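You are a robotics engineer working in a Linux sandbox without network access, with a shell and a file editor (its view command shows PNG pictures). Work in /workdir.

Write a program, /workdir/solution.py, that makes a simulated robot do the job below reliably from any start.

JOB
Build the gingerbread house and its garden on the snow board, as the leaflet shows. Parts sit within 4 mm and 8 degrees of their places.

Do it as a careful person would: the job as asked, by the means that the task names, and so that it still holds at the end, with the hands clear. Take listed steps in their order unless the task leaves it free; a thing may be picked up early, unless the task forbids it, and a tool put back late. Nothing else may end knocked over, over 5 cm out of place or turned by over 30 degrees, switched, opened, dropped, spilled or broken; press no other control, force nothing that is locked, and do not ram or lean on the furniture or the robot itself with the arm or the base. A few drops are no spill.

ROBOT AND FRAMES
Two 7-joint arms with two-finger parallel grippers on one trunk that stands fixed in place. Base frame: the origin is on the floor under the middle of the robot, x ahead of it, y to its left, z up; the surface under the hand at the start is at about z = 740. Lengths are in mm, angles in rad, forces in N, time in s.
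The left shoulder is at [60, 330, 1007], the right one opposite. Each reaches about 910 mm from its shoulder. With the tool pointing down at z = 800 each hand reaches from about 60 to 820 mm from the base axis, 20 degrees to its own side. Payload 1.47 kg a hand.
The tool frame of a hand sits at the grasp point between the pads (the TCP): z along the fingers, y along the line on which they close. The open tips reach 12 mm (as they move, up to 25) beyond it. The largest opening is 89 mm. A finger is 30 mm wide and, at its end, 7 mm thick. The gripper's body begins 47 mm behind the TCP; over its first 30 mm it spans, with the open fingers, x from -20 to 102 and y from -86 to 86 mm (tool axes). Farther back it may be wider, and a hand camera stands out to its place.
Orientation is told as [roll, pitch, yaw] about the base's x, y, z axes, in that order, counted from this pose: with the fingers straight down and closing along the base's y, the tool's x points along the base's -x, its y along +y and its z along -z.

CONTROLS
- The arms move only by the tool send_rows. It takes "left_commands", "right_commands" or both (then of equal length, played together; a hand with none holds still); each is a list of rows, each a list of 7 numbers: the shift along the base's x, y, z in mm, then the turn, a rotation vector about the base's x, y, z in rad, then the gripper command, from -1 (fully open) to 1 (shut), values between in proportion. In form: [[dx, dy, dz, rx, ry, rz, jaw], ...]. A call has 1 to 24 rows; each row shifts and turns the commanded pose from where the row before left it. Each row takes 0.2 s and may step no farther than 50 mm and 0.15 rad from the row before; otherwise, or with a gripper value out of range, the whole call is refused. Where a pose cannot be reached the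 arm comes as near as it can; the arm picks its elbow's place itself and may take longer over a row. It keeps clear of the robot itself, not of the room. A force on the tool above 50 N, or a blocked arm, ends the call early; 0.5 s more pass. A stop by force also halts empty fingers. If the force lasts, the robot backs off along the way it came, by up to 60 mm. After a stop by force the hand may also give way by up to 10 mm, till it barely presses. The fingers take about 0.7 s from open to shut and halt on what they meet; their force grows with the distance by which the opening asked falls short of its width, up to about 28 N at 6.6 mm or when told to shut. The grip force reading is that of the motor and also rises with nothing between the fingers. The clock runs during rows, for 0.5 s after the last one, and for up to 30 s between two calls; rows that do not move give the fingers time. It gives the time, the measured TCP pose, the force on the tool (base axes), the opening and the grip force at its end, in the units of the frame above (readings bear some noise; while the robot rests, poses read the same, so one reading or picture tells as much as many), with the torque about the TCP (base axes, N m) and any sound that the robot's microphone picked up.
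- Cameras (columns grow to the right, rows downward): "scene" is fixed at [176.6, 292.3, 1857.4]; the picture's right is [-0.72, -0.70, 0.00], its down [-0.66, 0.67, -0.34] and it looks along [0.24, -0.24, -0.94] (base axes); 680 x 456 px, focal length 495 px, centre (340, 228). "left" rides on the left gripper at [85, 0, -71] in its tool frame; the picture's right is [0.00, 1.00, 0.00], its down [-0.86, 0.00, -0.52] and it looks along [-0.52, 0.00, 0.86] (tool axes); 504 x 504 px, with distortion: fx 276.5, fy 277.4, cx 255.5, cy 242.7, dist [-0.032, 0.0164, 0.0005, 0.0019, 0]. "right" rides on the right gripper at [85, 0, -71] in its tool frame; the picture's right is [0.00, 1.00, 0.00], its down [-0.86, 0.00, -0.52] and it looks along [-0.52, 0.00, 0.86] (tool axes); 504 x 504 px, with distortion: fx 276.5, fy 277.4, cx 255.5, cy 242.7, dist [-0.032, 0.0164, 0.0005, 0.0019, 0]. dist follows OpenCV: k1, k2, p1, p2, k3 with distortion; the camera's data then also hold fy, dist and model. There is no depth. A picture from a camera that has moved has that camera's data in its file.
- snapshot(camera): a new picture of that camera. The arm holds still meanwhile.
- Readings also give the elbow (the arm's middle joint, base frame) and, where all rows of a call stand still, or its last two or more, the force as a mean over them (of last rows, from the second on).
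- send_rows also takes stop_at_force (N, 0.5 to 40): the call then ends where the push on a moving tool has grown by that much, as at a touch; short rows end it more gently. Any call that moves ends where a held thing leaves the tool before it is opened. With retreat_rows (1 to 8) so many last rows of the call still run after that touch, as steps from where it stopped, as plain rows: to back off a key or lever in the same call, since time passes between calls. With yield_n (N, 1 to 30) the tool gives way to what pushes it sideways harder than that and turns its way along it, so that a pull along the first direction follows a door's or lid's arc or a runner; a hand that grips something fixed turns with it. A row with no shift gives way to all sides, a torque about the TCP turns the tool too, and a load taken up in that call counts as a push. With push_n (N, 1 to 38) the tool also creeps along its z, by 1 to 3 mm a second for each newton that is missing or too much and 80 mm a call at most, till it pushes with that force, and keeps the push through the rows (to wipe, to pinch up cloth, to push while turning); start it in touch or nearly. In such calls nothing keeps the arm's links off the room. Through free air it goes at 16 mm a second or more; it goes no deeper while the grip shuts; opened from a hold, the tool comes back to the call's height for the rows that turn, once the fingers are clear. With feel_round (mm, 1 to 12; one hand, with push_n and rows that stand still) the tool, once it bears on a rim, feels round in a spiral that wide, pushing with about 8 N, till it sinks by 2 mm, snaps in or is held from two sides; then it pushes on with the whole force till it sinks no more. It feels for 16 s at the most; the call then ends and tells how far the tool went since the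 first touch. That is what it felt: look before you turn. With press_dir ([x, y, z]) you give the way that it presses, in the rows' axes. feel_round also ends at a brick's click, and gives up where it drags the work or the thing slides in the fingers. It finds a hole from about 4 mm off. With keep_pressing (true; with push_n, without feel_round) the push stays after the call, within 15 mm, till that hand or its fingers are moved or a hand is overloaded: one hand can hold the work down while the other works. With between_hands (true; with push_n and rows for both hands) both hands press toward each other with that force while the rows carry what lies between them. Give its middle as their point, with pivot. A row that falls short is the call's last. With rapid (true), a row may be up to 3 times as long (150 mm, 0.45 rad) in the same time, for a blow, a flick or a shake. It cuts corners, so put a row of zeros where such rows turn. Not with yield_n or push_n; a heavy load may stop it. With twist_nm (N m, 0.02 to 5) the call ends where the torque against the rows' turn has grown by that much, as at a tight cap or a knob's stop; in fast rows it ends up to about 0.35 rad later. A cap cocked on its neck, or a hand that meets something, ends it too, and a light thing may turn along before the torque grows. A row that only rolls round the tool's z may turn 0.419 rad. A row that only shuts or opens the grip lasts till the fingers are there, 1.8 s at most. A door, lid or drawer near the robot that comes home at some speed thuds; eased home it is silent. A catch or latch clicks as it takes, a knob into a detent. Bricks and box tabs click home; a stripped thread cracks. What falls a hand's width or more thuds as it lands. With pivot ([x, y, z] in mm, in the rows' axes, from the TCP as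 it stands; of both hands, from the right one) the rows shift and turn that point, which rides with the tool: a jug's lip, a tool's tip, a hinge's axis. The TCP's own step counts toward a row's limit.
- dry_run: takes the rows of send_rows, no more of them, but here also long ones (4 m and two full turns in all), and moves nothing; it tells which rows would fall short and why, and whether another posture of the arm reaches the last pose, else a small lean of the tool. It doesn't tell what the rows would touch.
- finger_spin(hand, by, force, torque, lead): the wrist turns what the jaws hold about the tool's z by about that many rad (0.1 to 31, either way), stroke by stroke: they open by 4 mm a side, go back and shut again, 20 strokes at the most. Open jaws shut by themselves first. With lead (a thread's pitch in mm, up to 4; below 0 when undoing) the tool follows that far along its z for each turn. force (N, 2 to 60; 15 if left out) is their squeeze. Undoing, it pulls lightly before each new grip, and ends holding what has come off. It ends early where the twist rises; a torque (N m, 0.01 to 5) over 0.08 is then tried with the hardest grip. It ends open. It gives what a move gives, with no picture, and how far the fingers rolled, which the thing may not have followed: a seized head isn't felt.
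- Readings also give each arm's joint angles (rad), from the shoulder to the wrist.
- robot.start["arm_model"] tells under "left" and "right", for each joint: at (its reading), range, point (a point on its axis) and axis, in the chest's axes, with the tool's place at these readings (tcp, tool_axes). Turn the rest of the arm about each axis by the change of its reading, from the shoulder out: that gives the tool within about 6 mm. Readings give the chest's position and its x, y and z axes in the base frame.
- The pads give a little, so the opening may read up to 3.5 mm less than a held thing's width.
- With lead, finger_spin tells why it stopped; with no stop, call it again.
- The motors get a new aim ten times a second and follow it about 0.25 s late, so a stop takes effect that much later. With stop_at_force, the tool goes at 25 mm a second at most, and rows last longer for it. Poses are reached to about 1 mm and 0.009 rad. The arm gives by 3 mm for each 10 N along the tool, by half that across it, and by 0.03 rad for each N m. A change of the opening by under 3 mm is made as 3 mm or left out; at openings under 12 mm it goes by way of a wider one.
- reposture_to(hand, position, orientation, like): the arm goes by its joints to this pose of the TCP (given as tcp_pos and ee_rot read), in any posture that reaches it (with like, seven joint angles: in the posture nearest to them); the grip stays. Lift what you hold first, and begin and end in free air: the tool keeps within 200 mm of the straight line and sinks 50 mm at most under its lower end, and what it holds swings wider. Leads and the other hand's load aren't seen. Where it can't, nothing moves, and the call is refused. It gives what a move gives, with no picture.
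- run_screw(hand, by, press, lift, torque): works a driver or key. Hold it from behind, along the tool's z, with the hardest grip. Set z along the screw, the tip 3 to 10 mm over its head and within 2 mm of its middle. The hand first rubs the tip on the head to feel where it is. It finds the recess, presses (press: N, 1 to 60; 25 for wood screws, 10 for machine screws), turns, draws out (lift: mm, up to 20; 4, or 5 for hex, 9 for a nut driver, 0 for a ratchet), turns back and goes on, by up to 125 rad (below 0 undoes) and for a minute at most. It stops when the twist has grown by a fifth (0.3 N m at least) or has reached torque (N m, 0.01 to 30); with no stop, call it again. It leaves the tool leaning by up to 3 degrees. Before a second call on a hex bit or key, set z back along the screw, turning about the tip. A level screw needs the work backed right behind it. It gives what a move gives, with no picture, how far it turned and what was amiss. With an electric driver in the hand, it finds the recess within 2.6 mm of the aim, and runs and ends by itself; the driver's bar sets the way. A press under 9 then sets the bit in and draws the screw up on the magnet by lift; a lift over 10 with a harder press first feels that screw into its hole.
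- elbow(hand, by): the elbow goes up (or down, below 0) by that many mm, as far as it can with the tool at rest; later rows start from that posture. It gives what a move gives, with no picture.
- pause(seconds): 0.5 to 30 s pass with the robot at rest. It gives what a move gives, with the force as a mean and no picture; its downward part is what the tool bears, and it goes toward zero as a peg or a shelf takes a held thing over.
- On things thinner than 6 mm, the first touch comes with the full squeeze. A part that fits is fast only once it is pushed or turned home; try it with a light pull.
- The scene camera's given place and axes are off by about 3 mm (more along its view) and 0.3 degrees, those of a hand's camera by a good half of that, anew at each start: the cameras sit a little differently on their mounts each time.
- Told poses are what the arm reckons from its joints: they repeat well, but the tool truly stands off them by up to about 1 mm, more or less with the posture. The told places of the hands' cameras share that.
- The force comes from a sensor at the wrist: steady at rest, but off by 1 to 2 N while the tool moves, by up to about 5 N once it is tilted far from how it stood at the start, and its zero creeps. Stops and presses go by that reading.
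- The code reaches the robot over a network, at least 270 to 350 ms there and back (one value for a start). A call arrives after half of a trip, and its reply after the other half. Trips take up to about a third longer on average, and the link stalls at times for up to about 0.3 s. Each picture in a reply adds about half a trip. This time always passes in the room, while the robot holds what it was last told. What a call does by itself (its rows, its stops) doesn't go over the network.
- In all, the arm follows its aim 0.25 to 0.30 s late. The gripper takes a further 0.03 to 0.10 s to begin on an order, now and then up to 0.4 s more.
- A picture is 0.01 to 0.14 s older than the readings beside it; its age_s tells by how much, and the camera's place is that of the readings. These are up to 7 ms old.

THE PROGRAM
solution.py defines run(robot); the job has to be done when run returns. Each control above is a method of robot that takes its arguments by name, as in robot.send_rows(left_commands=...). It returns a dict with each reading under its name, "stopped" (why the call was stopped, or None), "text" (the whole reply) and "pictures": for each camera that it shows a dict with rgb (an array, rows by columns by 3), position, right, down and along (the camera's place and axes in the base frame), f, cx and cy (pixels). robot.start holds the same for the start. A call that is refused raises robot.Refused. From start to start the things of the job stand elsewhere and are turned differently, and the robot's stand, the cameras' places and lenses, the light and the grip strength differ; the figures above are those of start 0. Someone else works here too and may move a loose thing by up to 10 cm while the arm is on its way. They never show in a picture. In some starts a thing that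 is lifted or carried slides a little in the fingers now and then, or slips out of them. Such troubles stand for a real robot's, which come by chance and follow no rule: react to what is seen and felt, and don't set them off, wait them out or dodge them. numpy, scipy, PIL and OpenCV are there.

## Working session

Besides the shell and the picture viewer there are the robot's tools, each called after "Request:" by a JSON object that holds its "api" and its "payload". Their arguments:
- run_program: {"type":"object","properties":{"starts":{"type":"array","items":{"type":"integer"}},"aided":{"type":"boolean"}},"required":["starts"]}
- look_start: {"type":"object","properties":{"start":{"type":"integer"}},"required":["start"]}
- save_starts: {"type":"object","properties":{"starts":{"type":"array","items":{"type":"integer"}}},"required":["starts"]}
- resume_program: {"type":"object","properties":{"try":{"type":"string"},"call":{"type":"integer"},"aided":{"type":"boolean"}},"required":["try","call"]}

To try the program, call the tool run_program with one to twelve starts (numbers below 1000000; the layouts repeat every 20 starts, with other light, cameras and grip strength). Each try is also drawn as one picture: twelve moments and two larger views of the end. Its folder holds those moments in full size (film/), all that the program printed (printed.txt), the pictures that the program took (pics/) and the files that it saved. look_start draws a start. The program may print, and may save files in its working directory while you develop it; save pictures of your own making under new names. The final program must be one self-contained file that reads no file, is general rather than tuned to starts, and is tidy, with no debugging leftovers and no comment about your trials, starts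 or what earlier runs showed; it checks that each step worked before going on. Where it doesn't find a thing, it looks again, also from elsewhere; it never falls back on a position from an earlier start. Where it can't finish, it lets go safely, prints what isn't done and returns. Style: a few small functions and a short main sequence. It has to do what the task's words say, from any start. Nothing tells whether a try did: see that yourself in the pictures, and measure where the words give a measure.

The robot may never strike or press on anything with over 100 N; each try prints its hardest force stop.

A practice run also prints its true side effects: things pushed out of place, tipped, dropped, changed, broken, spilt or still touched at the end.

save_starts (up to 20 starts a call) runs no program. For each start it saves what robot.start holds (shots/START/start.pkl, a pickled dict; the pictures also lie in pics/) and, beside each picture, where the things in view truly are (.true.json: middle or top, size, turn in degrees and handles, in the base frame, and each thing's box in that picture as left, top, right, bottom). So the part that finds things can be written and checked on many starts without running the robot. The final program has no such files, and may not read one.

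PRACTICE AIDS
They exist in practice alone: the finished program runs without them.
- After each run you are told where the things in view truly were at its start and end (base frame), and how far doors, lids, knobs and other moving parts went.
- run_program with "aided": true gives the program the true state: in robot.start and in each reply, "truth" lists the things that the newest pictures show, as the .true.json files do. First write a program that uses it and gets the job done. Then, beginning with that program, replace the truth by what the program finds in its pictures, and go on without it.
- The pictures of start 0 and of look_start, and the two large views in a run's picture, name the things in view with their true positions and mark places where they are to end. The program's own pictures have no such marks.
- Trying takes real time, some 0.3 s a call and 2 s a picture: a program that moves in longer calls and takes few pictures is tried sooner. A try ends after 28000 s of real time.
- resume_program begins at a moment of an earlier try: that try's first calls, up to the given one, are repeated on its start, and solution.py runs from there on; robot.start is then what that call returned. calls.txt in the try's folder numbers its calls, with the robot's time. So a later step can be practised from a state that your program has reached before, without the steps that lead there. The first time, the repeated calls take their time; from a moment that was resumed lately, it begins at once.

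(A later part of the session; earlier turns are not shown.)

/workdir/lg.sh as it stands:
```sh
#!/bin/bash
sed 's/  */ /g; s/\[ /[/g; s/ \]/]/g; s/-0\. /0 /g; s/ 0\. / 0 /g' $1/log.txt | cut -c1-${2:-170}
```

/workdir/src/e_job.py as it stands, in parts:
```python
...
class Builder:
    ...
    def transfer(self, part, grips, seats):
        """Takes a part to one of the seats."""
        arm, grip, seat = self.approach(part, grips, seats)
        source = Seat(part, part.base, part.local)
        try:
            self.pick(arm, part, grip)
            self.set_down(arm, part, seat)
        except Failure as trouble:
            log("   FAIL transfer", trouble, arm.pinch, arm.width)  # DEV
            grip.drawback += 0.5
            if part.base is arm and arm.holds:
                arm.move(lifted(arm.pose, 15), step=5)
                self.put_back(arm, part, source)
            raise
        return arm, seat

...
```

Request:
{"api": "run_program", "payload": {"starts": [120,121,122,123,124,125,126,127,128,129,130,131], "aided": true}}

```text
start 120: the program ran to its end; ended at 803 s after 380 calls; force stops 0; side effects: none; picture: runs/022_start120/film.png
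truly, at the start (base frame, mm): snow board middle [415.0, 99.0, 750.0], turned -92.0 degrees; gable wall middle [566.0, 405.0, 814.0], turned -92.0 degrees; gable wall middle [604.0, 404.0, 814.0], turned -92.0 degrees; chocolate door panel middle [465.0, -135.0, 777.0], turned -90.0 degrees; lower tree piece middle [424.0, -240.0, 774.0], turned -90.0 degrees; lower tree piece middle [464.0, -240.0, 774.0], turned -90.0 degrees; biscuit fence middle [505.0, -135.0, 769.0], turned -90.0 degrees; biscuit fence middle [545.0, -135.0, 769.0], turned -90.0 degrees; side wall middle [490.0, 407.0, 777.0], turned -92.0 degrees; roof panel middle [347.0, 465.0, 751.0], turned -115.0 degrees; upper tree piece middle [504.0, -240.0, 781.0], turned -90.0 degrees; side wall middle [528.0, 406.0, 777.0], turned -92.0 degrees; roof panel middle [317.0, -147.0, 751.0], turned -86.0 degrees; upper tree piece middle [544.0, -240.0, 781.0], turned -90.0 degrees; red lollipop middle [578.0, -43.0, 748.0], turned -138.0 degrees; yellow lollipop middle [260.0, 78.0, 748.0], turned -23.0 degrees
truly, at the end (base frame, mm): snow board middle [415.0, 99.0, 750.0], turned -92.0 degrees; gable wall middle [395.0, 99.0, 815.0], turned 88.0 degrees; gable wall middle [485.0, 98.0, 815.0], turned 88.0 degrees; chocolate door panel middle [465.0, -135.0, 777.0], turned -90.0 degrees; lower tree piece middle [424.0, -240.0, 774.0], turned -90.0 degrees; lower tree piece middle [464.0, -240.0, 774.0], turned -90.0 degrees; biscuit fence middle [505.0, -135.0, 769.0], turned -90.0 degrees; biscuit fence middle [545.0, -135.0, 769.0], turned -90.0 degrees; side wall middle [442.0, 142.0, 790.0], turned 178.0 degrees; roof panel middle [347.0, 465.0, 751.0], turned -115.0 degrees; upper tree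 piece middle [504.0, -240.0, 781.0], turned -90.0 degrees; side wall middle [439.0, 56.0, 790.0], turned -2.0 degrees; roof panel middle [317.0, -147.0, 751.0], turned -86.0 degrees; upper tree piece middle [544.0, -240.0, 781.0], turned -90.0 degrees; red lollipop middle [337.0, 129.0, 775.0], turned 77.0 degrees; yellow lollipop middle [335.0, 75.0, 776.0], turned 151.0 degrees
lipop: test drop in row 5 of 23
Trouble with the yellow lollipop: the right arm finds no way there

start 121: the program ran to its end; ended at 1208 s after 465 calls; force stops 0; side effects: none; picture: runs/022_start121/film.png
truly, at the start (base frame, mm): snow board middle [426.0, -66.0, 750.0], turned -84.0 degrees; gable wall middle [579.0, 218.0, 814.0], turned -82.0 degrees; gable wall middle [617.0, 223.0, 814.0], turned -82.0 degrees; chocolate door panel middle [520.0, -290.0, 777.0], turned -90.0 degrees; lower tree piece middle [480.0, -395.0, 774.0], turned -90.0 degrees; lower tree piece middle [520.0, -395.0, 774.0], turned -90.0 degrees; biscuit fence middle [560.0, -290.0, 769.0], turned -90.0 degrees; biscuit fence middle [600.0, -290.0, 769.0], turned -90.0 degrees; side wall middle [504.0, 207.0, 777.0], turned -82.0 degrees; roof panel middle [371.0, 254.0, 751.0], turned 174.0 degrees; upper tree piece middle [560.0, -395.0, 781.0], turned -90.0 degrees; side wall middle [541.0, 212.0, 777.0], turned -82.0 degrees; roof panel middle [374.0, -452.0, 751.0], turned 106.0 degrees; upper tree piece middle [600.0, -395.0, 781.0], turned -90.0 degrees; red lollipop middle [694.0, -195.0, 748.0], turned -12.0 degrees; yellow lollipop middle [692.0, -373.0, 748.0], turned 13.0 degrees
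truly, at the end (base frame, mm): snow board middle [426.0, -66.0, 750.0], turned -84.0 degrees; gable wall middle [407.0, -69.0, 816.0], turned 96.0 degrees; gable wall middle [496.0, -59.0, 816.0], turned -84.0 degrees; chocolate door panel middle [520.0, -290.0, 777.0], turned -90.0 degrees; lower tree piece middle [480.0, -395.0, 774.0], turned -90.0 degrees; lower tree piece middle [520.0, -395.0, 774.0], turned -90.0 degrees; biscuit fence middle [560.0, -290.0, 769.0], turned -90.0 degrees; biscuit fence middle [600.0, -290.0, 769.0], turned -90.0 degrees; side wall middle [463.0, 167.0, 757.0], turned -71.0 degrees; roof panel middle [370.0, 254.0, 751.0], turned 174.0 degrees; upper tree piece middle [560.0, -395.0, 781.0], turned -90.0 degrees; side wall middle [457.0, -107.0, 790.0], turned 6.0 degrees; roof panel middle [374.0, -452.0, 751.0], turned 106.0 degrees; upper tree piece middle [600.0, -395.0, 781.0], turned -90.0 degrees; red lollipop middle [346.0, -48.0, 775.0], turned 9.0 degrees; yellow lollipop middle [351.0, -102.0, 775.0], turned 101.0 degrees
e, fence, red lollipop, yellow lollipop
Trouble with the yellow lollipop: test drop in row 4 of 24

start 122: the program ran to its end; ended at 1955 s after 929 calls; force stops 0; side effects: gh red on the floor; picture: runs/022_start122/film.png
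truly, at the start (base frame, mm): snow board middle [407.0, 52.0, 750.0], turned -92.0 degrees; gable wall middle [503.0, 313.0, 814.0], turned -105.0 degrees; gable wall middle [540.0, 302.0, 814.0], turned -105.0 degrees; chocolate door panel middle [511.0, -200.0, 777.0], turned -99.0 degrees; lower tree piece middle [456.0, -298.0, 774.0], turned -99.0 degrees; lower tree piece middle [496.0, -304.0, 774.0], turned -99.0 degrees; biscuit fence middle [551.0, -206.0, 769.0], turned -99.0 degrees; biscuit fence middle [591.0, -212.0, 769.0], turned -99.0 degrees; side wall middle [430.0, 333.0, 777.0], turned -105.0 degrees; roof panel middle [284.0, 317.0, 751.0], turned -83.0 degrees; upper tree piece middle [535.0, -310.0, 781.0], turned -99.0 degrees; side wall middle [467.0, 323.0, 777.0], turned -105.0 degrees; roof panel middle [331.0, -214.0, 751.0], turned -101.0 degrees; upper tree piece middle [575.0, -316.0, 781.0], turned -99.0 degrees; red lollipop middle [249.0, 37.0, 748.0], turned -88.0 degrees; yellow lollipop middle [595.0, -28.0, 748.0], turned -70.0 degrees
truly, at the end (base frame, mm): snow board middle [407.0, 52.0, 750.0], turned -92.0 degrees; gable wall middle [387.0, 52.0, 815.0], turned 88.0 degrees; gable wall middle [477.0, 49.0, 815.0], turned -92.0 degrees; chocolate door panel middle [511.0, -200.0, 777.0], turned -99.0 degrees; lower tree piece middle [456.0, -298.0, 774.0], turned -99.0 degrees; lower tree piece middle [496.0, -304.0, 774.0], turned -99.0 degrees; biscuit fence middle [551.0, -206.0, 769.0], turned -99.0 degrees; biscuit fence middle [591.0, -212.0, 769.0], turned -99.0 degrees; side wall middle [433.0, 94.0, 790.0], turned -2.0 degrees; roof panel middle [284.0, 317.0, 751.0], turned -83.0 degrees; upper tree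 piece middle [535.0, -310.0, 781.0], turned -99.0 degrees; side wall middle [432.0, 8.0, 790.0], turned 178.0 degrees; roof panel middle [331.0, -214.0, 751.0], turned -101.0 degrees; upper tree piece middle [575.0, -316.0, 781.0], turned -99.0 degrees; yellow lollipop middle [595.0, -28.0, 748.0], turned -70.0 degrees; candy stick middle [586.0, 80.0, 758.0], turned -174.0 degrees
en
Trouble with the red lollipop: it is not to be seen
Not built in: red lollipop, yellow lollipop

start 123: the program ran to its end; ended at 3094 s after 1352 calls; force stops 0; side effects: none; picture: runs/022_start123/film.png
truly, at the start (base frame, mm): snow board middle [506.0, -10.0, 750.0], turned -83.0 degrees; gable wall middle [659.0, 292.0, 814.0], turned -127.0 degrees; gable wall middle [690.0, 269.0, 814.0], turned -127.0 degrees; chocolate door panel middle [570.0, -240.0, 777.0], turned -90.0 degrees; lower tree piece middle [530.0, -345.0, 774.0], turned -90.0 degrees; lower tree piece middle [570.0, -345.0, 774.0], turned -90.0 degrees; biscuit fence middle [610.0, -240.0, 769.0], turned -90.0 degrees; biscuit fence middle [650.0, -240.0, 769.0], turned -90.0 degrees; side wall middle [599.0, 338.0, 777.0], turned -127.0 degrees; roof panel middle [434.0, 263.0, 751.0], turned -85.0 degrees; upper tree piece middle [610.0, -345.0, 781.0], turned -90.0 degrees; side wall middle [629.0, 315.0, 777.0], turned -127.0 degrees; roof panel middle [437.0, -293.0, 751.0], turned 83.0 degrees; upper tree piece middle [650.0, -345.0, 781.0], turned -90.0 degrees; red lollipop middle [334.0, -165.0, 748.0], turned -97.0 degrees; yellow lollipop middle [728.0, -259.0, 748.0], turned -22.0 degrees
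truly, at the end (base frame, mm): snow board middle [506.0, -10.0, 750.0], turned -83.0 degrees; gable wall middle [611.0, 276.0, 803.0], turned -127.0 degrees; gable wall middle [576.0, -1.0, 816.0], turned 97.0 degrees; chocolate door panel middle [570.0, -240.0, 777.0], turned -90.0 degrees; lower tree piece middle [530.0, -345.0, 774.0], turned -90.0 degrees; lower tree piece middle [570.0, -345.0, 774.0], turned -90.0 degrees; biscuit fence middle [610.0, -240.0, 769.0], turned -90.0 degrees; biscuit fence middle [650.0, -240.0, 769.0], turned -90.0 degrees; side wall middle [599.0, 338.0, 777.0], turned -127.0 degrees; roof panel middle [434.0, 263.0, 751.0], turned -85.0 degrees; upper tree piece middle [610.0, -345.0, 781.0], turned -90.0 degrees; side wall middle [627.0, 316.0, 777.0], turned -127.0 degrees; roof panel middle [437.0, -293.0, 751.0], turned 83.0 degrees; upper tree piece middle [650.0, -345.0, 781.0], turned -90.0 degrees; red lollipop middle [334.0, -165.0, 748.0], turned -97.0 degrees; yellow lollipop middle [432.0, -47.0, 776.0], turned 112.0 degrees
e, fence, red lollipop, yellow lollipop
Trouble with the yellow lollipop: test drop in row 6 of 24

start 124: the program ran to its end; ended at 727 s after 295 calls; force stops 0; side effects: none; picture: runs/022_start124/film.png
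truly, at the start (base frame, mm): snow board middle [467.0, 92.0, 750.0], turned -84.0 degrees; gable wall middle [600.0, 401.0, 814.0], turned -107.0 degrees; gable wall middle [636.0, 390.0, 814.0], turned -107.0 degrees; chocolate door panel middle [569.0, -147.0, 777.0], turned -90.0 degrees; lower tree piece middle [529.0, -252.0, 774.0], turned -90.0 degrees; lower tree piece middle [569.0, -252.0, 774.0], turned -90.0 degrees; biscuit fence middle [609.0, -147.0, 769.0], turned -90.0 degrees; biscuit fence middle [649.0, -147.0, 769.0], turned -90.0 degrees; side wall middle [527.0, 423.0, 777.0], turned -107.0 degrees; roof panel middle [389.0, 431.0, 751.0], turned -118.0 degrees; upper tree piece middle [609.0, -252.0, 781.0], turned -90.0 degrees; side wall middle [564.0, 412.0, 777.0], turned -107.0 degrees; roof panel middle [387.0, -257.0, 751.0], turned -4.0 degrees; upper tree piece middle [649.0, -252.0, 781.0], turned -90.0 degrees; red lollipop middle [299.0, 137.0, 748.0], turned 3.0 degrees; yellow lollipop middle [312.0, -18.0, 748.0], turned -9.0 degrees
truly, at the end (base frame, mm): snow board middle [467.0, 92.0, 750.0], turned -85.0 degrees; gable wall middle [651.0, 336.0, 763.0], turned -107.0 degrees; gable wall middle [539.0, 99.0, 816.0], turned -85.0 degrees; chocolate door panel middle [569.0, -147.0, 777.0], turned -90.0 degrees; lower tree piece middle [529.0, -252.0, 774.0], turned -90.0 degrees; lower tree piece middle [569.0, -252.0, 774.0], turned -90.0 degrees; biscuit fence middle [609.0, -147.0, 769.0], turned -90.0 degrees; biscuit fence middle [649.0, -147.0, 769.0], turned -90.0 degrees; side wall middle [490.0, 137.0, 790.0], turned -174.0 degrees; roof panel middle [389.0, 431.0, 751.0], turned -118.0 degrees; upper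 tree piece middle [609.0, -252.0, 781.0], turned -90.0 degrees; side wall middle [494.0, 51.0, 807.0], turned 6.0 degrees; roof panel middle [387.0, -257.0, 751.0], turned -4.0 degrees; upper tree piece middle [649.0, -252.0, 781.0], turned -90.0 degrees; red lollipop middle [299.0, 137.0, 748.0], turned 3.0 degrees; yellow lollipop middle [312.0, -18.0, 748.0], turned -9.0 degrees
, fence, fence, red lollipop, yellow lollipop
Trouble with the side wall: test drop in row 4 of 18

start 125: the program ran to its end; ended at 5198 s after 2527 calls; force stops 0; side effects: none; picture: runs/022_start125/film.png
truly, at the start (base frame, mm): snow board middle [483.0, 38.0, 750.0], turned -90.0 degrees; gable wall middle [620.0, 319.0, 814.0], turned -76.0 degrees; gable wall middle [657.0, 328.0, 814.0], turned -76.0 degrees; chocolate door panel middle [523.0, -221.0, 777.0], turned -66.0 degrees; lower tree piece middle [530.0, -333.0, 774.0], turned -66.0 degrees; lower tree piece middle [566.0, -316.0, 774.0], turned -66.0 degrees; biscuit fence middle [559.0, -204.0, 769.0], turned -66.0 degrees; biscuit fence middle [596.0, -187.0, 769.0], turned -66.0 degrees; side wall middle [546.0, 300.0, 777.0], turned -76.0 degrees; roof panel middle [334.0, 447.0, 751.0], turned -80.0 degrees; upper tree piece middle [603.0, -300.0, 781.0], turned -66.0 degrees; side wall middle [583.0, 309.0, 777.0], turned -76.0 degrees; roof panel middle [356.0, -323.0, 751.0], turned -10.0 degrees; upper tree piece middle [639.0, -283.0, 781.0], turned -66.0 degrees; red lollipop middle [337.0, -69.0, 748.0], turned -14.0 degrees; yellow lollipop middle [323.0, 197.0, 748.0], turned -41.0 degrees
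truly, at the end (base frame, mm): snow board middle [483.0, 36.0, 750.0], turned -90.0 degrees; gable wall middle [471.0, 35.0, 815.0], turned 91.0 degrees; gable wall middle [659.0, 329.0, 814.0], turned -76.0 degrees; chocolate door panel middle [523.0, -221.0, 777.0], turned -66.0 degrees; lower tree piece middle [530.0, -333.0, 774.0], turned -66.0 degrees; lower tree piece middle [566.0, -316.0, 774.0], turned -66.0 degrees; biscuit fence middle [559.0, -204.0, 769.0], turned -66.0 degrees; biscuit fence middle [596.0, -187.0, 769.0], turned -66.0 degrees; side wall middle [538.0, 299.0, 777.0], turned -76.0 degrees; roof panel middle [362.0, 359.0, 751.0], turned -80.0 degrees; upper tree piece middle [603.0, -300.0, 781.0], turned -66.0 degrees; side wall middle [574.0, 308.0, 777.0], turned -76.0 degrees; roof panel middle [518.0, 7.0, 834.0], turned 24.0 degrees; upper tree piece middle [639.0, -283.0, 781.0], turned -66.0 degrees; red lollipop middle [337.0, -69.0, 748.0], turned -14.0 degrees; yellow lollipop middle [323.0, 197.0, 748.0], turned -41.0 degrees
stick, lower tree, lower tree, upper tree, upper tree, fence, fence, red lollipop, yellow lollipop

start 126: the program ran to its end; ended at 2162 s after 1088 calls; force stops 0; side effects: gh door on the floor; picture: runs/022_start126/film.png
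truly, at the start (base frame, mm): snow board middle [510.0, -63.0, 750.0], turned 82.0 degrees; gable wall middle [628.0, 214.0, 814.0], turned -85.0 degrees; gable wall middle [666.0, 217.0, 814.0], turned -85.0 degrees; chocolate door panel middle [565.0, -326.0, 777.0], turned -80.0 degrees; lower tree piece middle [544.0, -437.0, 774.0], turned -80.0 degrees; lower tree piece middle [583.0, -430.0, 774.0], turned -80.0 degrees; biscuit fence middle [604.0, -319.0, 769.0], turned -80.0 degrees; biscuit fence middle [643.0, -312.0, 769.0], turned -80.0 degrees; side wall middle [552.0, 208.0, 777.0], turned -85.0 degrees; roof panel middle [430.0, 187.0, 751.0], turned -166.0 degrees; upper tree piece middle [623.0, -423.0, 781.0], turned -80.0 degrees; side wall middle [590.0, 211.0, 777.0], turned -85.0 degrees; roof panel middle [406.0, -315.0, 751.0], turned -89.0 degrees; upper tree piece middle [662.0, -415.0, 781.0], turned -80.0 degrees; red lollipop middle [399.0, -455.0, 748.0], turned 44.0 degrees; yellow lollipop middle [646.0, -491.0, 755.0], turned -5.0 degrees
truly, at the end (base frame, mm): snow board middle [510.0, -63.0, 750.0], turned 82.0 degrees; gable wall middle [628.0, 214.0, 814.0], turned -85.0 degrees; gable wall middle [666.0, 217.0, 814.0], turned -85.0 degrees; lower tree piece middle [515.0, -179.0, 775.0], turned -97.0 degrees; lower tree piece middle [545.0, 47.0, 775.0], turned 82.0 degrees; biscuit fence middle [605.0, -321.0, 769.0], turned -80.0 degrees; biscuit fence middle [644.0, -314.0, 769.0], turned -80.0 degrees; side wall middle [552.0, 208.0, 777.0], turned -85.0 degrees; roof panel middle [430.0, 187.0, 751.0], turned -166.0 degrees; upper tree piece middle [515.0, -179.0, 795.0], turned -7.0 degrees; side wall middle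 [590.0, 211.0, 777.0], turned -85.0 degrees; roof panel middle [406.0, -315.0, 751.0], turned -89.0 degrees; upper tree piece middle [662.0, -417.0, 781.0], turned -80.0 degrees; red lollipop middle [584.0, -101.0, 776.0], turned -155.0 degrees; yellow lollipop middle [649.0, -491.0, 755.0], turned -5.0 degrees; candy stick middle [675.0, -58.0, 758.0], turned -172.0 degrees
rs missed it
Trouble with the yellow lollipop: the fingers missed it
Not built in: yellow lollipop

start 127: the program ran to its end; ended at 2364 s after 1117 calls; force stops 0; side effects: none; picture: runs/022_start127/film.png
truly, at the start (base frame, mm): snow board middle [431.0, 6.0, 750.0], turned -89.0 degrees; gable wall middle [562.0, 299.0, 814.0], turned -75.0 degrees; gable wall middle [599.0, 308.0, 814.0], turned -75.0 degrees; chocolate door panel middle [430.0, -228.0, 777.0], turned -90.0 degrees; lower tree piece middle [390.0, -332.0, 774.0], turned -90.0 degrees; lower tree piece middle [430.0, -333.0, 774.0], turned -90.0 degrees; biscuit fence middle [470.0, -228.0, 769.0], turned -90.0 degrees; biscuit fence middle [510.0, -228.0, 769.0], turned -90.0 degrees; side wall middle [489.0, 280.0, 777.0], turned -75.0 degrees; roof panel middle [344.0, 319.0, 751.0], turned -150.0 degrees; upper tree piece middle [470.0, -333.0, 781.0], turned -90.0 degrees; side wall middle [525.0, 289.0, 777.0], turned -75.0 degrees; roof panel middle [299.0, -252.0, 751.0], turned -93.0 degrees; upper tree piece middle [510.0, -333.0, 781.0], turned -90.0 degrees; red lollipop middle [280.0, -128.0, 748.0], turned -137.0 degrees; yellow lollipop middle [573.0, -463.0, 748.0], turned 105.0 degrees
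truly, at the end (base frame, mm): snow board middle [431.0, 6.0, 750.0], turned -89.0 degrees; gable wall middle [562.0, 299.0, 814.0], turned -75.0 degrees; gable wall middle [599.0, 308.0, 814.0], turned -75.0 degrees; chocolate door panel middle [398.0, 6.0, 778.0], turned -89.0 degrees; lower tree piece middle [408.0, 118.0, 775.0], turned 91.0 degrees; lower tree piece middle [414.0, -117.0, 783.0], turned 91.0 degrees; biscuit fence middle [349.0, 90.0, 770.0], turned -89.0 degrees; biscuit fence middle [353.0, -81.0, 770.0], turned -89.0 degrees; side wall middle [489.0, 280.0, 777.0], turned -75.0 degrees; roof panel middle [344.0, 319.0, 751.0], turned -150.0 degrees; upper tree piece middle [407.0, 118.0, 795.0], turned -179.0 degrees; side wall middle [525.0, 289.0, 777.0], turned -75.0 degrees; roof panel middle [299.0, -252.0, 751.0], turned -93.0 degrees; upper tree piece middle [415.0, -131.0, 797.0], turned -179.0 degrees; red lollipop middle [280.0, -128.0, 748.0], turned -137.0 degrees; yellow lollipop middle [573.0, -463.0, 748.0], turned 105.0 degrees
ith the upper tree: it slipped out of the fingers
Trouble with the fence: test drop in row 4 of 18

start 128: the program ran to its end; ended at 1634 s after 788 calls; force stops 0; side effects: none; picture: runs/022_start128/film.png
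truly, at the start (base frame, mm): snow board middle [449.0, 100.0, 750.0], turned 98.0 degrees; gable wall middle [562.0, 395.0, 814.0], turned -111.0 degrees; gable wall middle [598.0, 381.0, 814.0], turned -111.0 degrees; chocolate door panel middle [560.0, -162.0, 777.0], turned -82.0 degrees; lower tree piece middle [536.0, -271.0, 774.0], turned -82.0 degrees; lower tree piece middle [575.0, -266.0, 774.0], turned -82.0 degrees; biscuit fence middle [600.0, -156.0, 769.0], turned -82.0 degrees; biscuit fence middle [639.0, -150.0, 769.0], turned -82.0 degrees; side wall middle [491.0, 422.0, 777.0], turned -111.0 degrees; roof panel middle [347.0, 479.0, 751.0], turned 120.0 degrees; upper tree piece middle [615.0, -260.0, 781.0], turned -82.0 degrees; side wall middle [527.0, 408.0, 777.0], turned -111.0 degrees; roof panel middle [407.0, -177.0, 751.0], turned -98.0 degrees; upper tree piece middle [655.0, -254.0, 781.0], turned -82.0 degrees; red lollipop middle [357.0, -312.0, 748.0], turned 12.0 degrees; yellow lollipop middle [279.0, -153.0, 748.0], turned 9.0 degrees
truly, at the end (base frame, mm): snow board middle [449.0, 100.0, 750.0], turned 98.0 degrees; gable wall middle [562.0, 395.0, 814.0], turned -111.0 degrees; gable wall middle [598.0, 381.0, 814.0], turned -111.0 degrees; chocolate door panel middle [481.0, 105.0, 778.0], turned 98.0 degrees; lower tree piece middle [484.0, -9.0, 775.0], turned -82.0 degrees; lower tree piece middle [455.0, 216.0, 775.0], turned -82.0 degrees; biscuit fence middle [600.0, -155.0, 769.0], turned -82.0 degrees; biscuit fence middle [517.0, 196.0, 770.0], turned 98.0 degrees; side wall middle [491.0, 422.0, 777.0], turned -111.0 degrees; roof panel middle [347.0, 479.0, 751.0], turned 120.0 degrees; upper tree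 piece middle [485.0, -8.0, 795.0], turned -172.0 degrees; side wall middle [527.0, 408.0, 777.0], turned -111.0 degrees; roof panel middle [407.0, -177.0, 751.0], turned -98.0 degrees; upper tree piece middle [455.0, 216.0, 795.0], turned 8.0 degrees; red lollipop middle [357.0, -312.0, 748.0], turned 12.0 degrees; yellow lollipop middle [279.0, -153.0, 748.0], turned 9.0 degrees
ble with the fence: it is not to be seen
Not built in: fence, fence, red lollipop, yellow lollipop

start 129: the program ran to its end; ended at 1275 s after 611 calls; force stops 0; side effects: none; picture: runs/022_start129/film.png
truly, at the start (base frame, mm): snow board middle [525.0, -2.0, 750.0], turned -73.0 degrees; gable wall middle [710.0, 296.0, 814.0], turned -71.0 degrees; gable wall middle [745.0, 308.0, 814.0], turned -71.0 degrees; chocolate door panel middle [620.0, -240.0, 777.0], turned -90.0 degrees; lower tree piece middle [580.0, -345.0, 774.0], turned -90.0 degrees; lower tree piece middle [620.0, -345.0, 774.0], turned -90.0 degrees; biscuit fence middle [660.0, -240.0, 769.0], turned -90.0 degrees; biscuit fence middle [700.0, -240.0, 769.0], turned -90.0 degrees; side wall middle [638.0, 271.0, 777.0], turned -71.0 degrees; roof panel middle [477.0, 329.0, 751.0], turned 162.0 degrees; upper tree piece middle [660.0, -345.0, 781.0], turned -90.0 degrees; side wall middle [674.0, 283.0, 777.0], turned -71.0 degrees; roof panel middle [454.0, -305.0, 751.0], turned 142.0 degrees; upper tree piece middle [700.0, -345.0, 781.0], turned -90.0 degrees; red lollipop middle [635.0, -452.0, 748.0], turned 67.0 degrees; yellow lollipop middle [746.0, -105.0, 748.0], turned 134.0 degrees
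truly, at the end (base frame, mm): snow board middle [525.0, -2.0, 750.0], turned -73.0 degrees; gable wall middle [710.0, 296.0, 814.0], turned -71.0 degrees; gable wall middle [745.0, 308.0, 814.0], turned -71.0 degrees; chocolate door panel middle [494.0, -12.0, 778.0], turned 107.0 degrees; lower tree piece middle [473.0, 100.0, 775.0], turned 107.0 degrees; lower tree piece middle [540.0, -116.0, 775.0], turned -74.0 degrees; biscuit fence middle [637.0, -187.0, 758.0], turned -93.0 degrees; biscuit fence middle [474.0, -106.0, 770.0], turned -73.0 degrees; side wall middle [638.0, 271.0, 777.0], turned -71.0 degrees; roof panel middle [477.0, 329.0, 751.0], turned 162.0 degrees; upper tree piece middle [473.0, 100.0, 795.0], turned -163.0 degrees; side wall middle [674.0, 283.0, 777.0], turned -71.0 degrees; roof panel middle [454.0, -305.0, 751.0], turned 142.0 degrees; upper tree piece middle [541.0, -116.0, 795.0], turned 17.0 degrees; red lollipop middle [635.0, -452.0, 748.0], turned 67.0 degrees; yellow lollipop middle [746.0, -105.0, 748.0], turned 134.0 degrees
grip reaches both its place and its goal
Not built in: fence, fence, red lollipop, yellow lollipop

start 130: the program ran to its end; ended at 1005 s after 466 calls; force stops 0; side effects: none; picture: runs/022_start130/film.png
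truly, at the start (base frame, mm): snow board middle [453.0, 2.0, 750.0], turned -84.0 degrees; gable wall middle [613.0, 273.0, 814.0], turned -84.0 degrees; gable wall middle [650.0, 277.0, 814.0], turned -84.0 degrees; chocolate door panel middle [561.0, -280.0, 777.0], turned -104.0 degrees; lower tree piece middle [498.0, -372.0, 774.0], turned -104.0 degrees; lower tree piece middle [537.0, -382.0, 774.0], turned -104.0 degrees; biscuit fence middle [600.0, -289.0, 769.0], turned -104.0 degrees; biscuit fence middle [639.0, -298.0, 769.0], turned -104.0 degrees; side wall middle [537.0, 265.0, 777.0], turned -84.0 degrees; roof panel middle [420.0, 392.0, 751.0], turned 7.0 degrees; upper tree piece middle [576.0, -391.0, 781.0], turned -104.0 degrees; side wall middle [575.0, 269.0, 777.0], turned -84.0 degrees; roof panel middle [362.0, -346.0, 751.0], turned -105.0 degrees; upper tree piece middle [614.0, -401.0, 781.0], turned -104.0 degrees; red lollipop middle [287.0, -192.0, 748.0], turned -63.0 degrees; yellow lollipop middle [292.0, 46.0, 748.0], turned 171.0 degrees
truly, at the end (base frame, mm): snow board middle [453.0, 2.0, 750.0], turned -84.0 degrees; gable wall middle [613.0, 273.0, 814.0], turned -84.0 degrees; gable wall middle [650.0, 277.0, 814.0], turned -84.0 degrees; chocolate door panel middle [420.0, -3.0, 778.0], turned 96.0 degrees; lower tree piece middle [421.0, 112.0, 775.0], turned 96.0 degrees; lower tree piece middle [445.0, -114.0, 775.0], turned -84.0 degrees; biscuit fence middle [364.0, 78.0, 770.0], turned -84.0 degrees; biscuit fence middle [382.0, -92.0, 770.0], turned -84.0 degrees; side wall middle [537.0, 265.0, 777.0], turned -84.0 degrees; roof panel middle [420.0, 392.0, 751.0], turned 7.0 degrees; upper tree piece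 middle [422.0, 113.0, 795.0], turned 6.0 degrees; side wall middle [575.0, 269.0, 777.0], turned -84.0 degrees; roof panel middle [362.0, -346.0, 751.0], turned -105.0 degrees; upper tree piece middle [445.0, -113.0, 795.0], turned -174.0 degrees; red lollipop middle [287.0, -192.0, 748.0], turned -63.0 degrees; yellow lollipop middle [292.0, 46.0, 748.0], turned 171.0 degrees
ble with the upper tree: test drop in row 5 of 24
Trouble with the fence: test drop in row 3 of 21

start 131: the program ran to its end; ended at 1521 s after 590 calls; force stops 0; side effects: none; picture: runs/022_start131/film.png
truly, at the start (base frame, mm): snow board middle [377.0, 67.0, 750.0], turned 179.0 degrees; gable wall middle [615.0, 310.0, 814.0], turned -102.0 degrees; gable wall middle [653.0, 302.0, 814.0], turned -102.0 degrees; chocolate door panel middle [456.0, -205.0, 777.0], turned -90.0 degrees; lower tree piece middle [416.0, -310.0, 774.0], turned -90.0 degrees; lower tree piece middle [456.0, -310.0, 774.0], turned -90.0 degrees; biscuit fence middle [496.0, -205.0, 769.0], turned -90.0 degrees; biscuit fence middle [536.0, -205.0, 769.0], turned -90.0 degrees; side wall middle [541.0, 325.0, 777.0], turned -102.0 degrees; roof panel middle [406.0, 300.0, 751.0], turned 77.0 degrees; upper tree piece middle [496.0, -310.0, 781.0], turned -90.0 degrees; side wall middle [578.0, 318.0, 777.0], turned -102.0 degrees; roof panel middle [322.0, -140.0, 751.0], turned -89.0 degrees; upper tree piece middle [536.0, -310.0, 781.0], turned -90.0 degrees; red lollipop middle [512.0, -89.0, 748.0], turned -41.0 degrees; yellow lollipop middle [630.0, -232.0, 748.0], turned -33.0 degrees
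truly, at the end (base frame, mm): snow board middle [377.0, 67.0, 750.0], turned 179.0 degrees; gable wall middle [615.0, 310.0, 814.0], turned -102.0 degrees; gable wall middle [653.0, 302.0, 814.0], turned -102.0 degrees; chocolate door panel middle [638.0, -380.0, 770.0], turned 180.0 degrees; lower tree piece middle [490.0, 85.0, 775.0], turned -1.0 degrees; lower tree piece middle [264.0, 90.0, 775.0], turned 179.0 degrees; biscuit fence middle [494.0, -204.0, 769.0], turned -90.0 degrees; biscuit fence middle [519.0, -225.0, 767.0], turned -90.0 degrees; side wall middle [541.0, 325.0, 777.0], turned -102.0 degrees; roof panel middle [406.0, 300.0, 751.0], turned 77.0 degrees; upper tree piece middle [489.0, 86.0, 795.0], turned 89.0 degrees; side wall middle [578.0, 318.0, 777.0], turned -102.0 degrees; roof panel middle [322.0, -140.0, 751.0], turned -89.0 degrees; upper tree piece middle [264.0, 90.0, 795.0], turned -91.0 degrees; red lollipop middle [512.0, -89.0, 748.0], turned -41.0 degrees; yellow lollipop middle [630.0, -232.0, 748.0], turned -33.0 degrees
ce: no grip reaches both its place and its goal
Not built in: fence, red lollipop, yellow lollipop
```

```bash
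cd /workdir
cat > sm.sh <<'E'
# short story of a run: sm.sh runs/X [width] [lines]
./lg.sh $1 ${2:-150} | grep -E "STOP|found|FAIL|plan|GIVE|TEXT|dry" | grep -v "FAIL transfer" | sed -n '10,$p' | awk '{k=$0; sub(/^\[[^]]*\] /,"",k); if(k!=p) print; p=k}' | sed 's/ goal \[/ →[/; s/send_rows //' | head -${3:-30}
E
chmod +x sm.sh; for n in 120 121; do echo == $n; ./sm.sh runs/022_start$n 150 45; done
```

```text
== 120
[22.2 c14 p2] plan gable: left cost 0.27 grip 0 →[0. 68. -12. 0 0. 180.]
[80.7 c30 p3] STOP test drop in row 7 of 24
[80.7 c30 p3] FAIL test drop in row 7 of 24 true: [-36.5 -42.2 -170.3] yaw 30 tilt 0/0
[109.3 c46 p6] found gable None [596.4 380. 759.7 -0.7 0.1 73.4] 0.29 true: [0.8 -0.1 1.1] yaw 1 tilt 0/1
[109.3 c46 p6] plan gable: left cost 0.39 grip 9 →[0. 68. -12. 0 0. 0.]
[179.6 c80 p10] plan gable: left cost 0.11 grip 0 →[0. -22. -12. 0 0. 180.]
[252.9 c115 p14] plan side wall: left cost 0.42 grip 0 →[43. 23. 0 0. 0 -90.]
[285.5 c131 p15] STOP test drop in row 5 of 21
[285.5 c131 p15] FAIL test drop in row 5 of 21 true: [-62.6 2.5 -233.] yaw 15 tilt 0/1
[313.9 c147 p18] found side wall wall rack [528.8 408.2 746.3 2.4 0 -91.9] 0.33 true: [2.2 0.5 0.7] yaw -0 tilt 0/2
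[313.9 c147 p18] plan side wall: left cost 0.46 grip 9 →[43. 23. 0 0. 0 90.]
[384.6 c180 p22] plan side wall: left cost 0.38 grip 0 →[-43. 23. 0 0. 0 -90.]
[446.6 c211 p26] plan red lollipop: right cost 1.60 grip 2 →[620. -360. 751. 0 78. 135.]
[493.9 c231 p27] STOP test drop in row 5 of 23
[493.9 c231 p27] FAIL test drop in row 5 of 23 true: [270.7 -22.8 -22.6] yaw 87 tilt 78/78
[523.2 c247 p30] found red lollipop None [574.4 -46.7 748.2 0 78.1 122.5] 0.85 true: [-2.8 0.2 2.4] yaw 87 tilt 78/78
[523.2 c247 p30] plan red lollipop: right cost 1.62 grip 11 →[620. -360. 751. 0 78. -90.]
[591.9 c272 p31] plan red lollipop: right cost 2.19 grip 0 →[-27. -80. 32. 0 0. 90.]
[661.6 c307 p35] plan yellow lollipop: right cost 2.49 grip 0 →[27. -80. 32. 0 0. 75.]
[692.8 c324 p36] dry run: right hand would fall short: row 15 (row 15: the arm would meet the robot's body; short by 2.0 mm and 0.07 rad; another post
[717.5 c335 p36] FAIL the right arm finds no way there true: [41.9 -282.9 210.4] yaw -69 tilt 78/78
[722.5 c337 p36] plan yellow lollipop: left cost 2.34 grip 1 →[27. -80. 32. 0 0. 165.]
== 121
[32.0 c16 p2] plan gable: left cost 0.33 grip 9 →[0. 68. -12. 0 0. 0.]
[117.2 c47 p6] plan gable: left cost 0.18 grip 9 →[0. -22. -12. 0 0. 0.]
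[141.0 c60 p7] STOP test drop in row 3 of 17
[141.0 c60 p7] FAIL test drop in row 3 of 17 true: [-29.1 22.8 -169.7] yaw -0 tilt 0/0
[165.0 c75 p10] found gable wall rack [578.1 216.2 747.1 -2.4 0.9 -81.9] 0.29 true: [-0.2 9.1 0.1] yaw -0 tilt 11/3
[165.0 c75 p10] plan gable: left cost 0.18 grip 0 →[0. -22. -12. 0 0. 180.]
[233.0 c107 p14] plan side wall: left cost 0.51 grip 9 →[43. 23. 0 0. 0 90.]
[292.4 c137 p18] plan side wall: left cost 0.46 grip 9 →[-43. 23. 0 0. 0 90.]
[321.4 c151 p19] STOP test drop in row 7 of 24
[321.4 c151 p19] FAIL test drop in row 7 of 24 true: [-41.4 38.1 -234.3] yaw -23 tilt 0/1
[346.4 c166 p22] found side wall None [487.3 173.4 766.1 110.4 3.3 -68.5] 0.44 true: [1.5 1.6 -0.] yaw -1 tilt 110/110
[346.4 c166 p22] plan side wall: left cost 2.74 grip 59 →[601.2 441.2 743. 90. 0 -45.]
[402.6 c181 p23] FAIL the fingers missed it true: [1.7 -0.2 0.6] yaw -0 tilt 110/110
[407.5 c183 p23] plan side wall: right cost 4.50 grip 19 →[-115. -82. 50. 180. -90. 0.]
[458.6 c201 p24] FAIL the fingers missed it true: [1.6 -0.6 0.3] yaw 0 tilt 110/111
[463.5 c203 p24] plan side wall: left cost 2.40 grip 53 →[550. 420. 743. 90. 0 90.]
[525.2 c220 p25] FAIL the fingers missed it true: [-0.2 -1. 0.5] yaw 0 tilt 110/110
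[530.1 c222 p25] plan side wall: right cost 5.08 grip 19 →[-115. -82. 50. 180. -90. 0.]
[583.1 c240 p26] FAIL the fingers missed it true: [1.2 -0.7 0.5] yaw 0 tilt 110/110
[588.0 c242 p26] plan side wall: left cost 2.37 grip 45 →[601.2 441.2 743. 90. 0 -45.]
[649.2 c259 p27] FAIL the fingers missed it true: [0.9 0.4 0.2] yaw 0 tilt 110/110
[654.1 c261 p27] plan side wall: right cost 5.34 grip 19 →[-115. -82. 50. 180. -90. 0.]
[703.7 c278 p28] FAIL the fingers missed it true: [1.5 -1. 0.4] yaw -0 tilt 110/110
[708.6 c280 p28] plan side wall: left cost 2.73 grip 43 →[601.2 441.2 743. 90. 0 -45.]
[770.0 c297 p29] FAIL the fingers missed it true: [0.7 -0.2 0.2] yaw -0 tilt 110/109
[775.0 c299 p29] plan side wall: left cost 2.75 grip 51 →[550. 420. 743. 90. 0 90.]
[826.2 c312 p30] FAIL the fingers missed it true: [-0.7 -0.9 0.4] yaw -1 tilt 110/110
[831.1 c314 p30] plan side wall: left cost 2.88 grip 45 →[601.2 441.2 743. 90. 0 -45.]
[881.5 c327 p31] FAIL the fingers missed it true: [0.8 -0.2 0.6] yaw -0 tilt 109/109
[886.5 c329 p31] plan side wall: left cost 3.03 grip 53 →[550. 420. 743. 90. 0 90.]
[937.5 c342 p32] FAIL the fingers missed it true: [0.1 -0.9 0.8] yaw -0 tilt 109/109
[942.5 c344 p32] GIVE UP side wall
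[942.5 c344 p32] plan red lollipop: right cost 1.98 grip 0 →[-27. -80. 32. 0 0. 15.]
[1006.4 c376 p36] plan yellow lollipop: right cost 2.09 grip 12 →[640. 60. 751. 0 78. 90.]
[1044.4 c390 p37] STOP test drop in row 4 of 24
[1044.4 c390 p37] FAIL test drop in row 4 of 24 true: [262.4 -0.7 -54.3] yaw 86 tilt 78/78
[1073.0 c406 p40] found yellow lollipop None [706.7 -400.6 749.4 0 78.1 -72.9] 0.87 true: [-1.9 -1.2 1.] yaw 88 tilt 78/78
[1073.0 c406 p40] plan yellow lollipop: right cost 2.08 grip 4 →[640. 60. 751. 0 78. 90.]
[1133.0 c426 p41] plan yellow lollipop: left cost 2.42 grip 1 →[27. -80. 32. 0 0. 105.]
```

```bash
cd /workdir; ./lg.sh runs/022_start121 150 | grep -E "grip [0-9.]+ width" | sed -n '5,16p'; ./lg.sh runs/022_start120 330 | grep -A3 "dry run" | cut -c1-330; for n in 122 123 124; do echo == $n; ./sm.sh runs/022_start$n 150 26; done
```

```text
[313.2 c148 p19] grip 0.8 width 6.5 force 25.2
[397.0 c177 p23] grip 0.8 width 57.4 force 7.6
[400.1 c179 p23] grip 1.5 width 56.7 force 10.1
[402.6 c181 p23] grip 2.2 width 56.4 force 13.1
[453.0 c197 p24] grip 0.8 width 57.7 force 7.0
[456.1 c199 p24] grip 1.5 width 56.7 force 9.8
[458.6 c201 p24] grip 2.2 width 56.4 force 12.8
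[519.3 c216 p25] grip 0.8 width 57.4 force 7.0
[521.8 c218 p25] grip 1.5 width 56.7 force 9.8
[525.2 c220 p25] grip 2.2 width 56.4 force 11.9
[576.3 c236 p26] grip 0.8 width 57.4 force 7.0
[580.0 c238 p26] grip 1.5 width 56.7 force 9.1
[692.8 c324 p36] dry run: right hand would fall short: row 15 (row 15: the arm would meet the robot's body; short by 2.0 mm and 0.07 rad; another posture of the arm reaches the last pose) [1.1 0.13 -0.02 2.65 2.92 0.56 -3.04] [1.22 0.13 -0.05 2.18 -0.59 0.87 -1.28]
[695.6 c326 p36] FAIL transfer the right arm finds no way there 13.1 21.2
[717.5 c335 p36] FAIL the right arm finds no way there true: [41.9 -282.9 210.4] yaw -69 tilt 78/78
[722.5 c337 p36] == yellow lollipop
== 122
[22.1 c14 p2] plan gable: left cost 0.29 grip 0 →[0. 68. -12. 0 0. 180.]
[77.9 c30 p3] STOP test drop in row 3 of 24
[77.9 c30 p3] FAIL test drop in row 3 of 24 true: [-8.9 -2. -169.9] yaw 6 tilt 0/0
[107.0 c46 p6] found gable wall rack [539.8 302.6 746.8 -0.2 -0.1 -105.9] 0.47 true: [-1.6 0.5 1.] yaw -0 tilt 0/0
[107.0 c46 p6] plan gable: left cost 0.29 grip 9 →[0. 68. -12. 0 0. 0.]
[177.2 c80 p10] plan gable: left cost 0.14 grip 0 →[0. -22. -12. 0 0. 180.]
[247.0 c113 p14] plan side wall: left cost 0.43 grip 0 →[43. 23. 0 0. 0 -90.]
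[310.8 c144 p18] plan side wall: left cost 0.41 grip 0 →[-43. 23. 0 0. 0 -90.]
[336.5 c157 p19] STOP test drop in row 6 of 21
[336.5 c157 p19] FAIL test drop in row 6 of 21 true: [-49.1 -35.6 -233.7] yaw 19 tilt 0/0
[368.6 c175 p22] found side wall None [431.8 326.7 816.7 179.5 0.2 71.5] 0.30 true: [-0.8 -0.8 -3.3] yaw -1 tilt 0/179
[368.6 c175 p22] FAIL no grip reaches both its place and its goal true: [-1. 47. -29.5] yaw 71 tilt 0/90
[429.7 c192 p25] found side wall None [431.1 326.6 754.9 0.4 0.4 -109.1] 0.32 true: [0.4 0.3 5.1] yaw 0 tilt 0/1
[429.7 c192 p25] plan side wall: left cost 0.41 grip 9 →[-43. 23. 0 0. 0 90.]
[496.5 c223 p29] plan red lollipop: left cost 2.98 grip 1 →[-27. -80. 32. 0 0. 150.]
[525.7 c238 p30] STOP test drop in row 4 of 24
[525.7 c238 p30] TEXT ['heard: thud, thud']
[525.7 c238 p30] FAIL test drop in row 4 of 24 true: [267.3 0.4 -37.8] yaw 86 tilt 78/82
[558.6 c256 p33] found red lollipop None [284.4 296.2 762.1 0 70.8 89.9] 0.05 true: [586.5 -186.3 -592.8] yaw 56 tilt 78/71
[598.2 c272 p35] found red lollipop None [953.9 168.2 750.8 0 78.2 -115.8] 0.06 true: [817. -324.7 295.8] yaw 82 tilt 78/78
[631.7 c288 p37] found red lollipop None [964.6 156.9 750.6 0 83.1 -98.8] 0.05 true: [775.4 -451.6 241.] yaw 65 tilt 78/83
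[659.8 c302 p39] found red lollipop None [949.9 259.7 750.6 179.8 89.4 69.2] 0.07 true: [737.2 -326.9 518.1] yaw 77 tilt 78/91
[659.8 c302 p39] FAIL it is not to be seen true: [776.1 -123.8 94.2] yaw -34 tilt 78/78
[688.2 c318 p42] found red lollipop None [282.4 295.2 760.6 0 72.5 93.6] 0.04 true: [599.5 -163. -584.9] yaw 52 tilt 78/72
[728.1 c334 p44] found red lollipop None [951.1 163.7 750.6 0 78.2 -122.3] 0.05 true: [822.9 -272.9 323.4] yaw 88 tilt 78/78
[761.0 c350 p46] found red lollipop None [965.2 158.8 750.7 0 82.6 -101.7] 0.07 true: [780.7 -435. 258.6] yaw 68 tilt 78/83
== 123
[32.1 c16 p2] plan gable: left cost 0.34 grip 0 →[0. 68. -12. 0 0. 180.]
[127.7 c51 p6] plan gable: left cost 0.12 grip 0 →[0. -22. -12. 0 0. 180.]
[159.4 c67 p7] STOP test drop in row 6 of 24
[159.4 c67 p7] FAIL test drop in row 6 of 24 true: [-59.2 -36.1 -169.2] yaw 26 tilt 0/1
[187.3 c83 p10] found gable None [621.2 319.8 812.9 114.2 22.3 7.4] 0.20 true: [-10.8 3.5 -22.6] yaw 46 tilt 53/112
[187.3 c83 p10] plan gable: left cost 2.58 grip 28 →[547.6 392.4 743. 90. 0 -135.]
[220.8 c89 p11] found gable None [664.1 165.5 802.5 -44.2 -88.7 7.4] 0.16 true: [-0.4 56.7 41.4] yaw 46 tilt 53/89
[220.8 c89 p11] FAIL no grip reaches both its place and its goal true: [0.8 60. -137.5] yaw 53 tilt 53/90
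[252.8 c106 p14] found gable None [603.7 309.9 816.2 119. 10.5 27.9] 0.17 true: [-6.9 3.4 -30.9] yaw 25 tilt 53/118
[252.8 c106 p14] plan gable: left cost 2.14 grip 32 →[547.6 392.4 743. 90. 0 -135.]
[286.4 c112 p15] found gable None [584.5 289.2 763.2 92.3 -4.8 56.] 0.14 true: [7.2 40.5 -39.6] yaw -3 tilt 53/92
[314.2 c127 p17] found gable None [608.6 320.5 821.7 114.7 19. 12.2] 0.29 true: [-0.5 0.2 -18.9] yaw 41 tilt 53/113
[314.2 c127 p17] plan gable: left cost 2.15 grip 32 →[547.6 392.4 743. 90. 0 -135.]
[325.6 c132 p18] found gable None [607. 206.6 741.1 1.1 -1.8 143.6] 0.15 true: [40. -57. -5.5] yaw 89 tilt 53/2
[351.1 c146 p20] found gable None [608.3 321.2 808.7 111.4 9.9 11.1] 0.31 true: [-4.9 10.3 -23.] yaw 42 tilt 53/111
[351.1 c146 p20] plan gable: left cost 2.15 grip 32 →[547.6 392.4 743. 90. 0 -135.]
[362.8 c151 p21] found gable None [553.1 249.2 808.7 177.1 -87.3 -34.8] 0.14 true: [-4.2 -56.6 -37.6] yaw 88 tilt 53/93
[388.8 c165 p23] found gable None [596.8 313.5 808.6 117.4 -2.2 17.1] 0.26 true: [2.3 13.4 -29.1] yaw 36 tilt 53/117
[388.8 c165 p23] plan gable: left cost 2.16 grip 32 →[547.6 392.4 743. 90. 0 -135.]
[400.2 c170 p24] found gable None [590.7 297.9 763.6 91.7 -7.4 48.9] 0.14 true: [1.9 40.3 -38.7] yaw 4 tilt 53/92
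[426.1 c184 p26] found gable None [591.9 319.4 814.9 112.7 4.9 26.] 0.29 true: [-0.9 7.2 -18.9] yaw 27 tilt 53/113
[426.1 c184 p26] FAIL it does not stay in place true: [-0.9 7.2 -18.9] yaw 27 tilt 53/113
[426.1 c184 p26] plan gable: left cost 2.15 grip 32 →[547.6 392.4 743. 90. 0 -135.]
[457.8 c189 p27] found gable None [580.2 294.2 764.1 88.7 2.8 55.6] 0.11 true: [0.5 38.2 -30.7] yaw -3 tilt 53/89
[483.7 c203 p29] found gable None [628.5 324.7 813.1 114.7 13.7 3.8] 0.27 true: [-17.8 6.4 -18.] yaw 49 tilt 53/114
[483.7 c203 p29] plan gable: left cost 2.15 grip 32 →[547.6 392.4 743. 90. 0 -135.]
== 124
[21.9 c14 p2] plan gable: left cost 0.26 grip 0 →[0. 68. -12. 0 0. 180.]
[79.9 c31 p3] STOP test drop in row 3 of 24
[79.9 c31 p3] FAIL test drop in row 3 of 24 true: [-11.8 -0.2 -169.9] yaw 6 tilt 0/0
[108.5 c47 p6] found gable wall rack [636.6 390.1 746.2 0.1 -0.2 -107.3] 0.55 true: [0.5 -0.4 0.5] yaw 0 tilt 0/0
[108.5 c47 p6] plan gable: left cost 0.27 grip 9 →[0. 68. -12. 0 0. 0.]
[178.8 c81 p10] plan gable: left cost 0.09 grip 0 →[0. -22. -12. 0 0. 180.]
[210.4 c97 p11] STOP test drop in row 6 of 24
[210.4 c97 p11] FAIL test drop in row 6 of 24 true: [-59.3 -15.9 -169.8] yaw 26 tilt 0/1
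[238.6 c113 p14] found gable None [586.3 355.2 762.5 89.3 0 73.7] 0.56 true: [-0.3 -0.3 0.2] yaw -1 tilt 90/89
[238.6 c113 p14] FAIL no grip reaches both its place and its goal true: [0.1 20. -66.9] yaw 73 tilt 90/90
[297.4 c129 p17] found gable None [586.8 355.2 762.9 89.6 0.9 73.3] 0.58 true: [0. -0.3 -0.2] yaw -0 tilt 90/90
[297.4 c129 p17] FAIL no grip reaches both its place and its goal true: [-0.2 20. -67.3] yaw 73 tilt 90/90
[356.2 c145 p20] found gable None [586.9 355.6 762.4 89.4 1.4 73.3] 0.57 true: [-0.4 -0.1 -0.2] yaw -0 tilt 90/89
[356.2 c145 p20] FAIL no grip reaches both its place and its goal true: [-0.3 20. -66.9] yaw 73 tilt 90/90
[415.2 c161 p23] found gable None [586.8 355.6 763. 89.4 1.4 73.3] 0.58 true: [-0.3 -0.7 -0.1] yaw -0 tilt 90/89
[415.2 c161 p23] FAIL no grip reaches both its place and its goal true: [-0.2 20. -67.] yaw 73 tilt 90/90
[475.0 c177 p26] found gable None [586.8 355.3 762.5 89.6 0.6 73.5] 0.56 true: [-0.3 0 -0.2] yaw -0 tilt 90/90
[475.0 c177 p26] FAIL no grip reaches both its place and its goal true: [-0.3 20. -67.] yaw 73 tilt 90/90
[534.9 c193 p29] found gable None [587. 355.9 762.6 89.2 1.2 73.3] 0.57 true: [-0.7 -0.5 -0.2] yaw -0 tilt 90/89
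[534.9 c193 p29] GIVE UP gable
[534.9 c193 p29] plan side wall: left cost 0.32 grip 0 →[43. 23. 0 0. 0 -90.]
[563.7 c208 p30] STOP test drop in row 4 of 18
[563.7 c208 p30] FAIL test drop in row 4 of 18 true: [-45.5 -8.4 -233.1] yaw 8 tilt 0/1
[591.6 c224 p33] found side wall wall rack [563.9 412.7 746.7 0 -0.2 -106.5] 0.35 true: [1.1 -0.7 6.3] yaw -1 tilt 6/0
[591.6 c224 p33] plan side wall: left cost 0.32 grip 9 →[43. 23. 0 0. 0 90.]
[661.4 c258 p37] plan side wall: left cost 0.29 grip 0 →[-43. 23. 0 0. 0 -90.]
```

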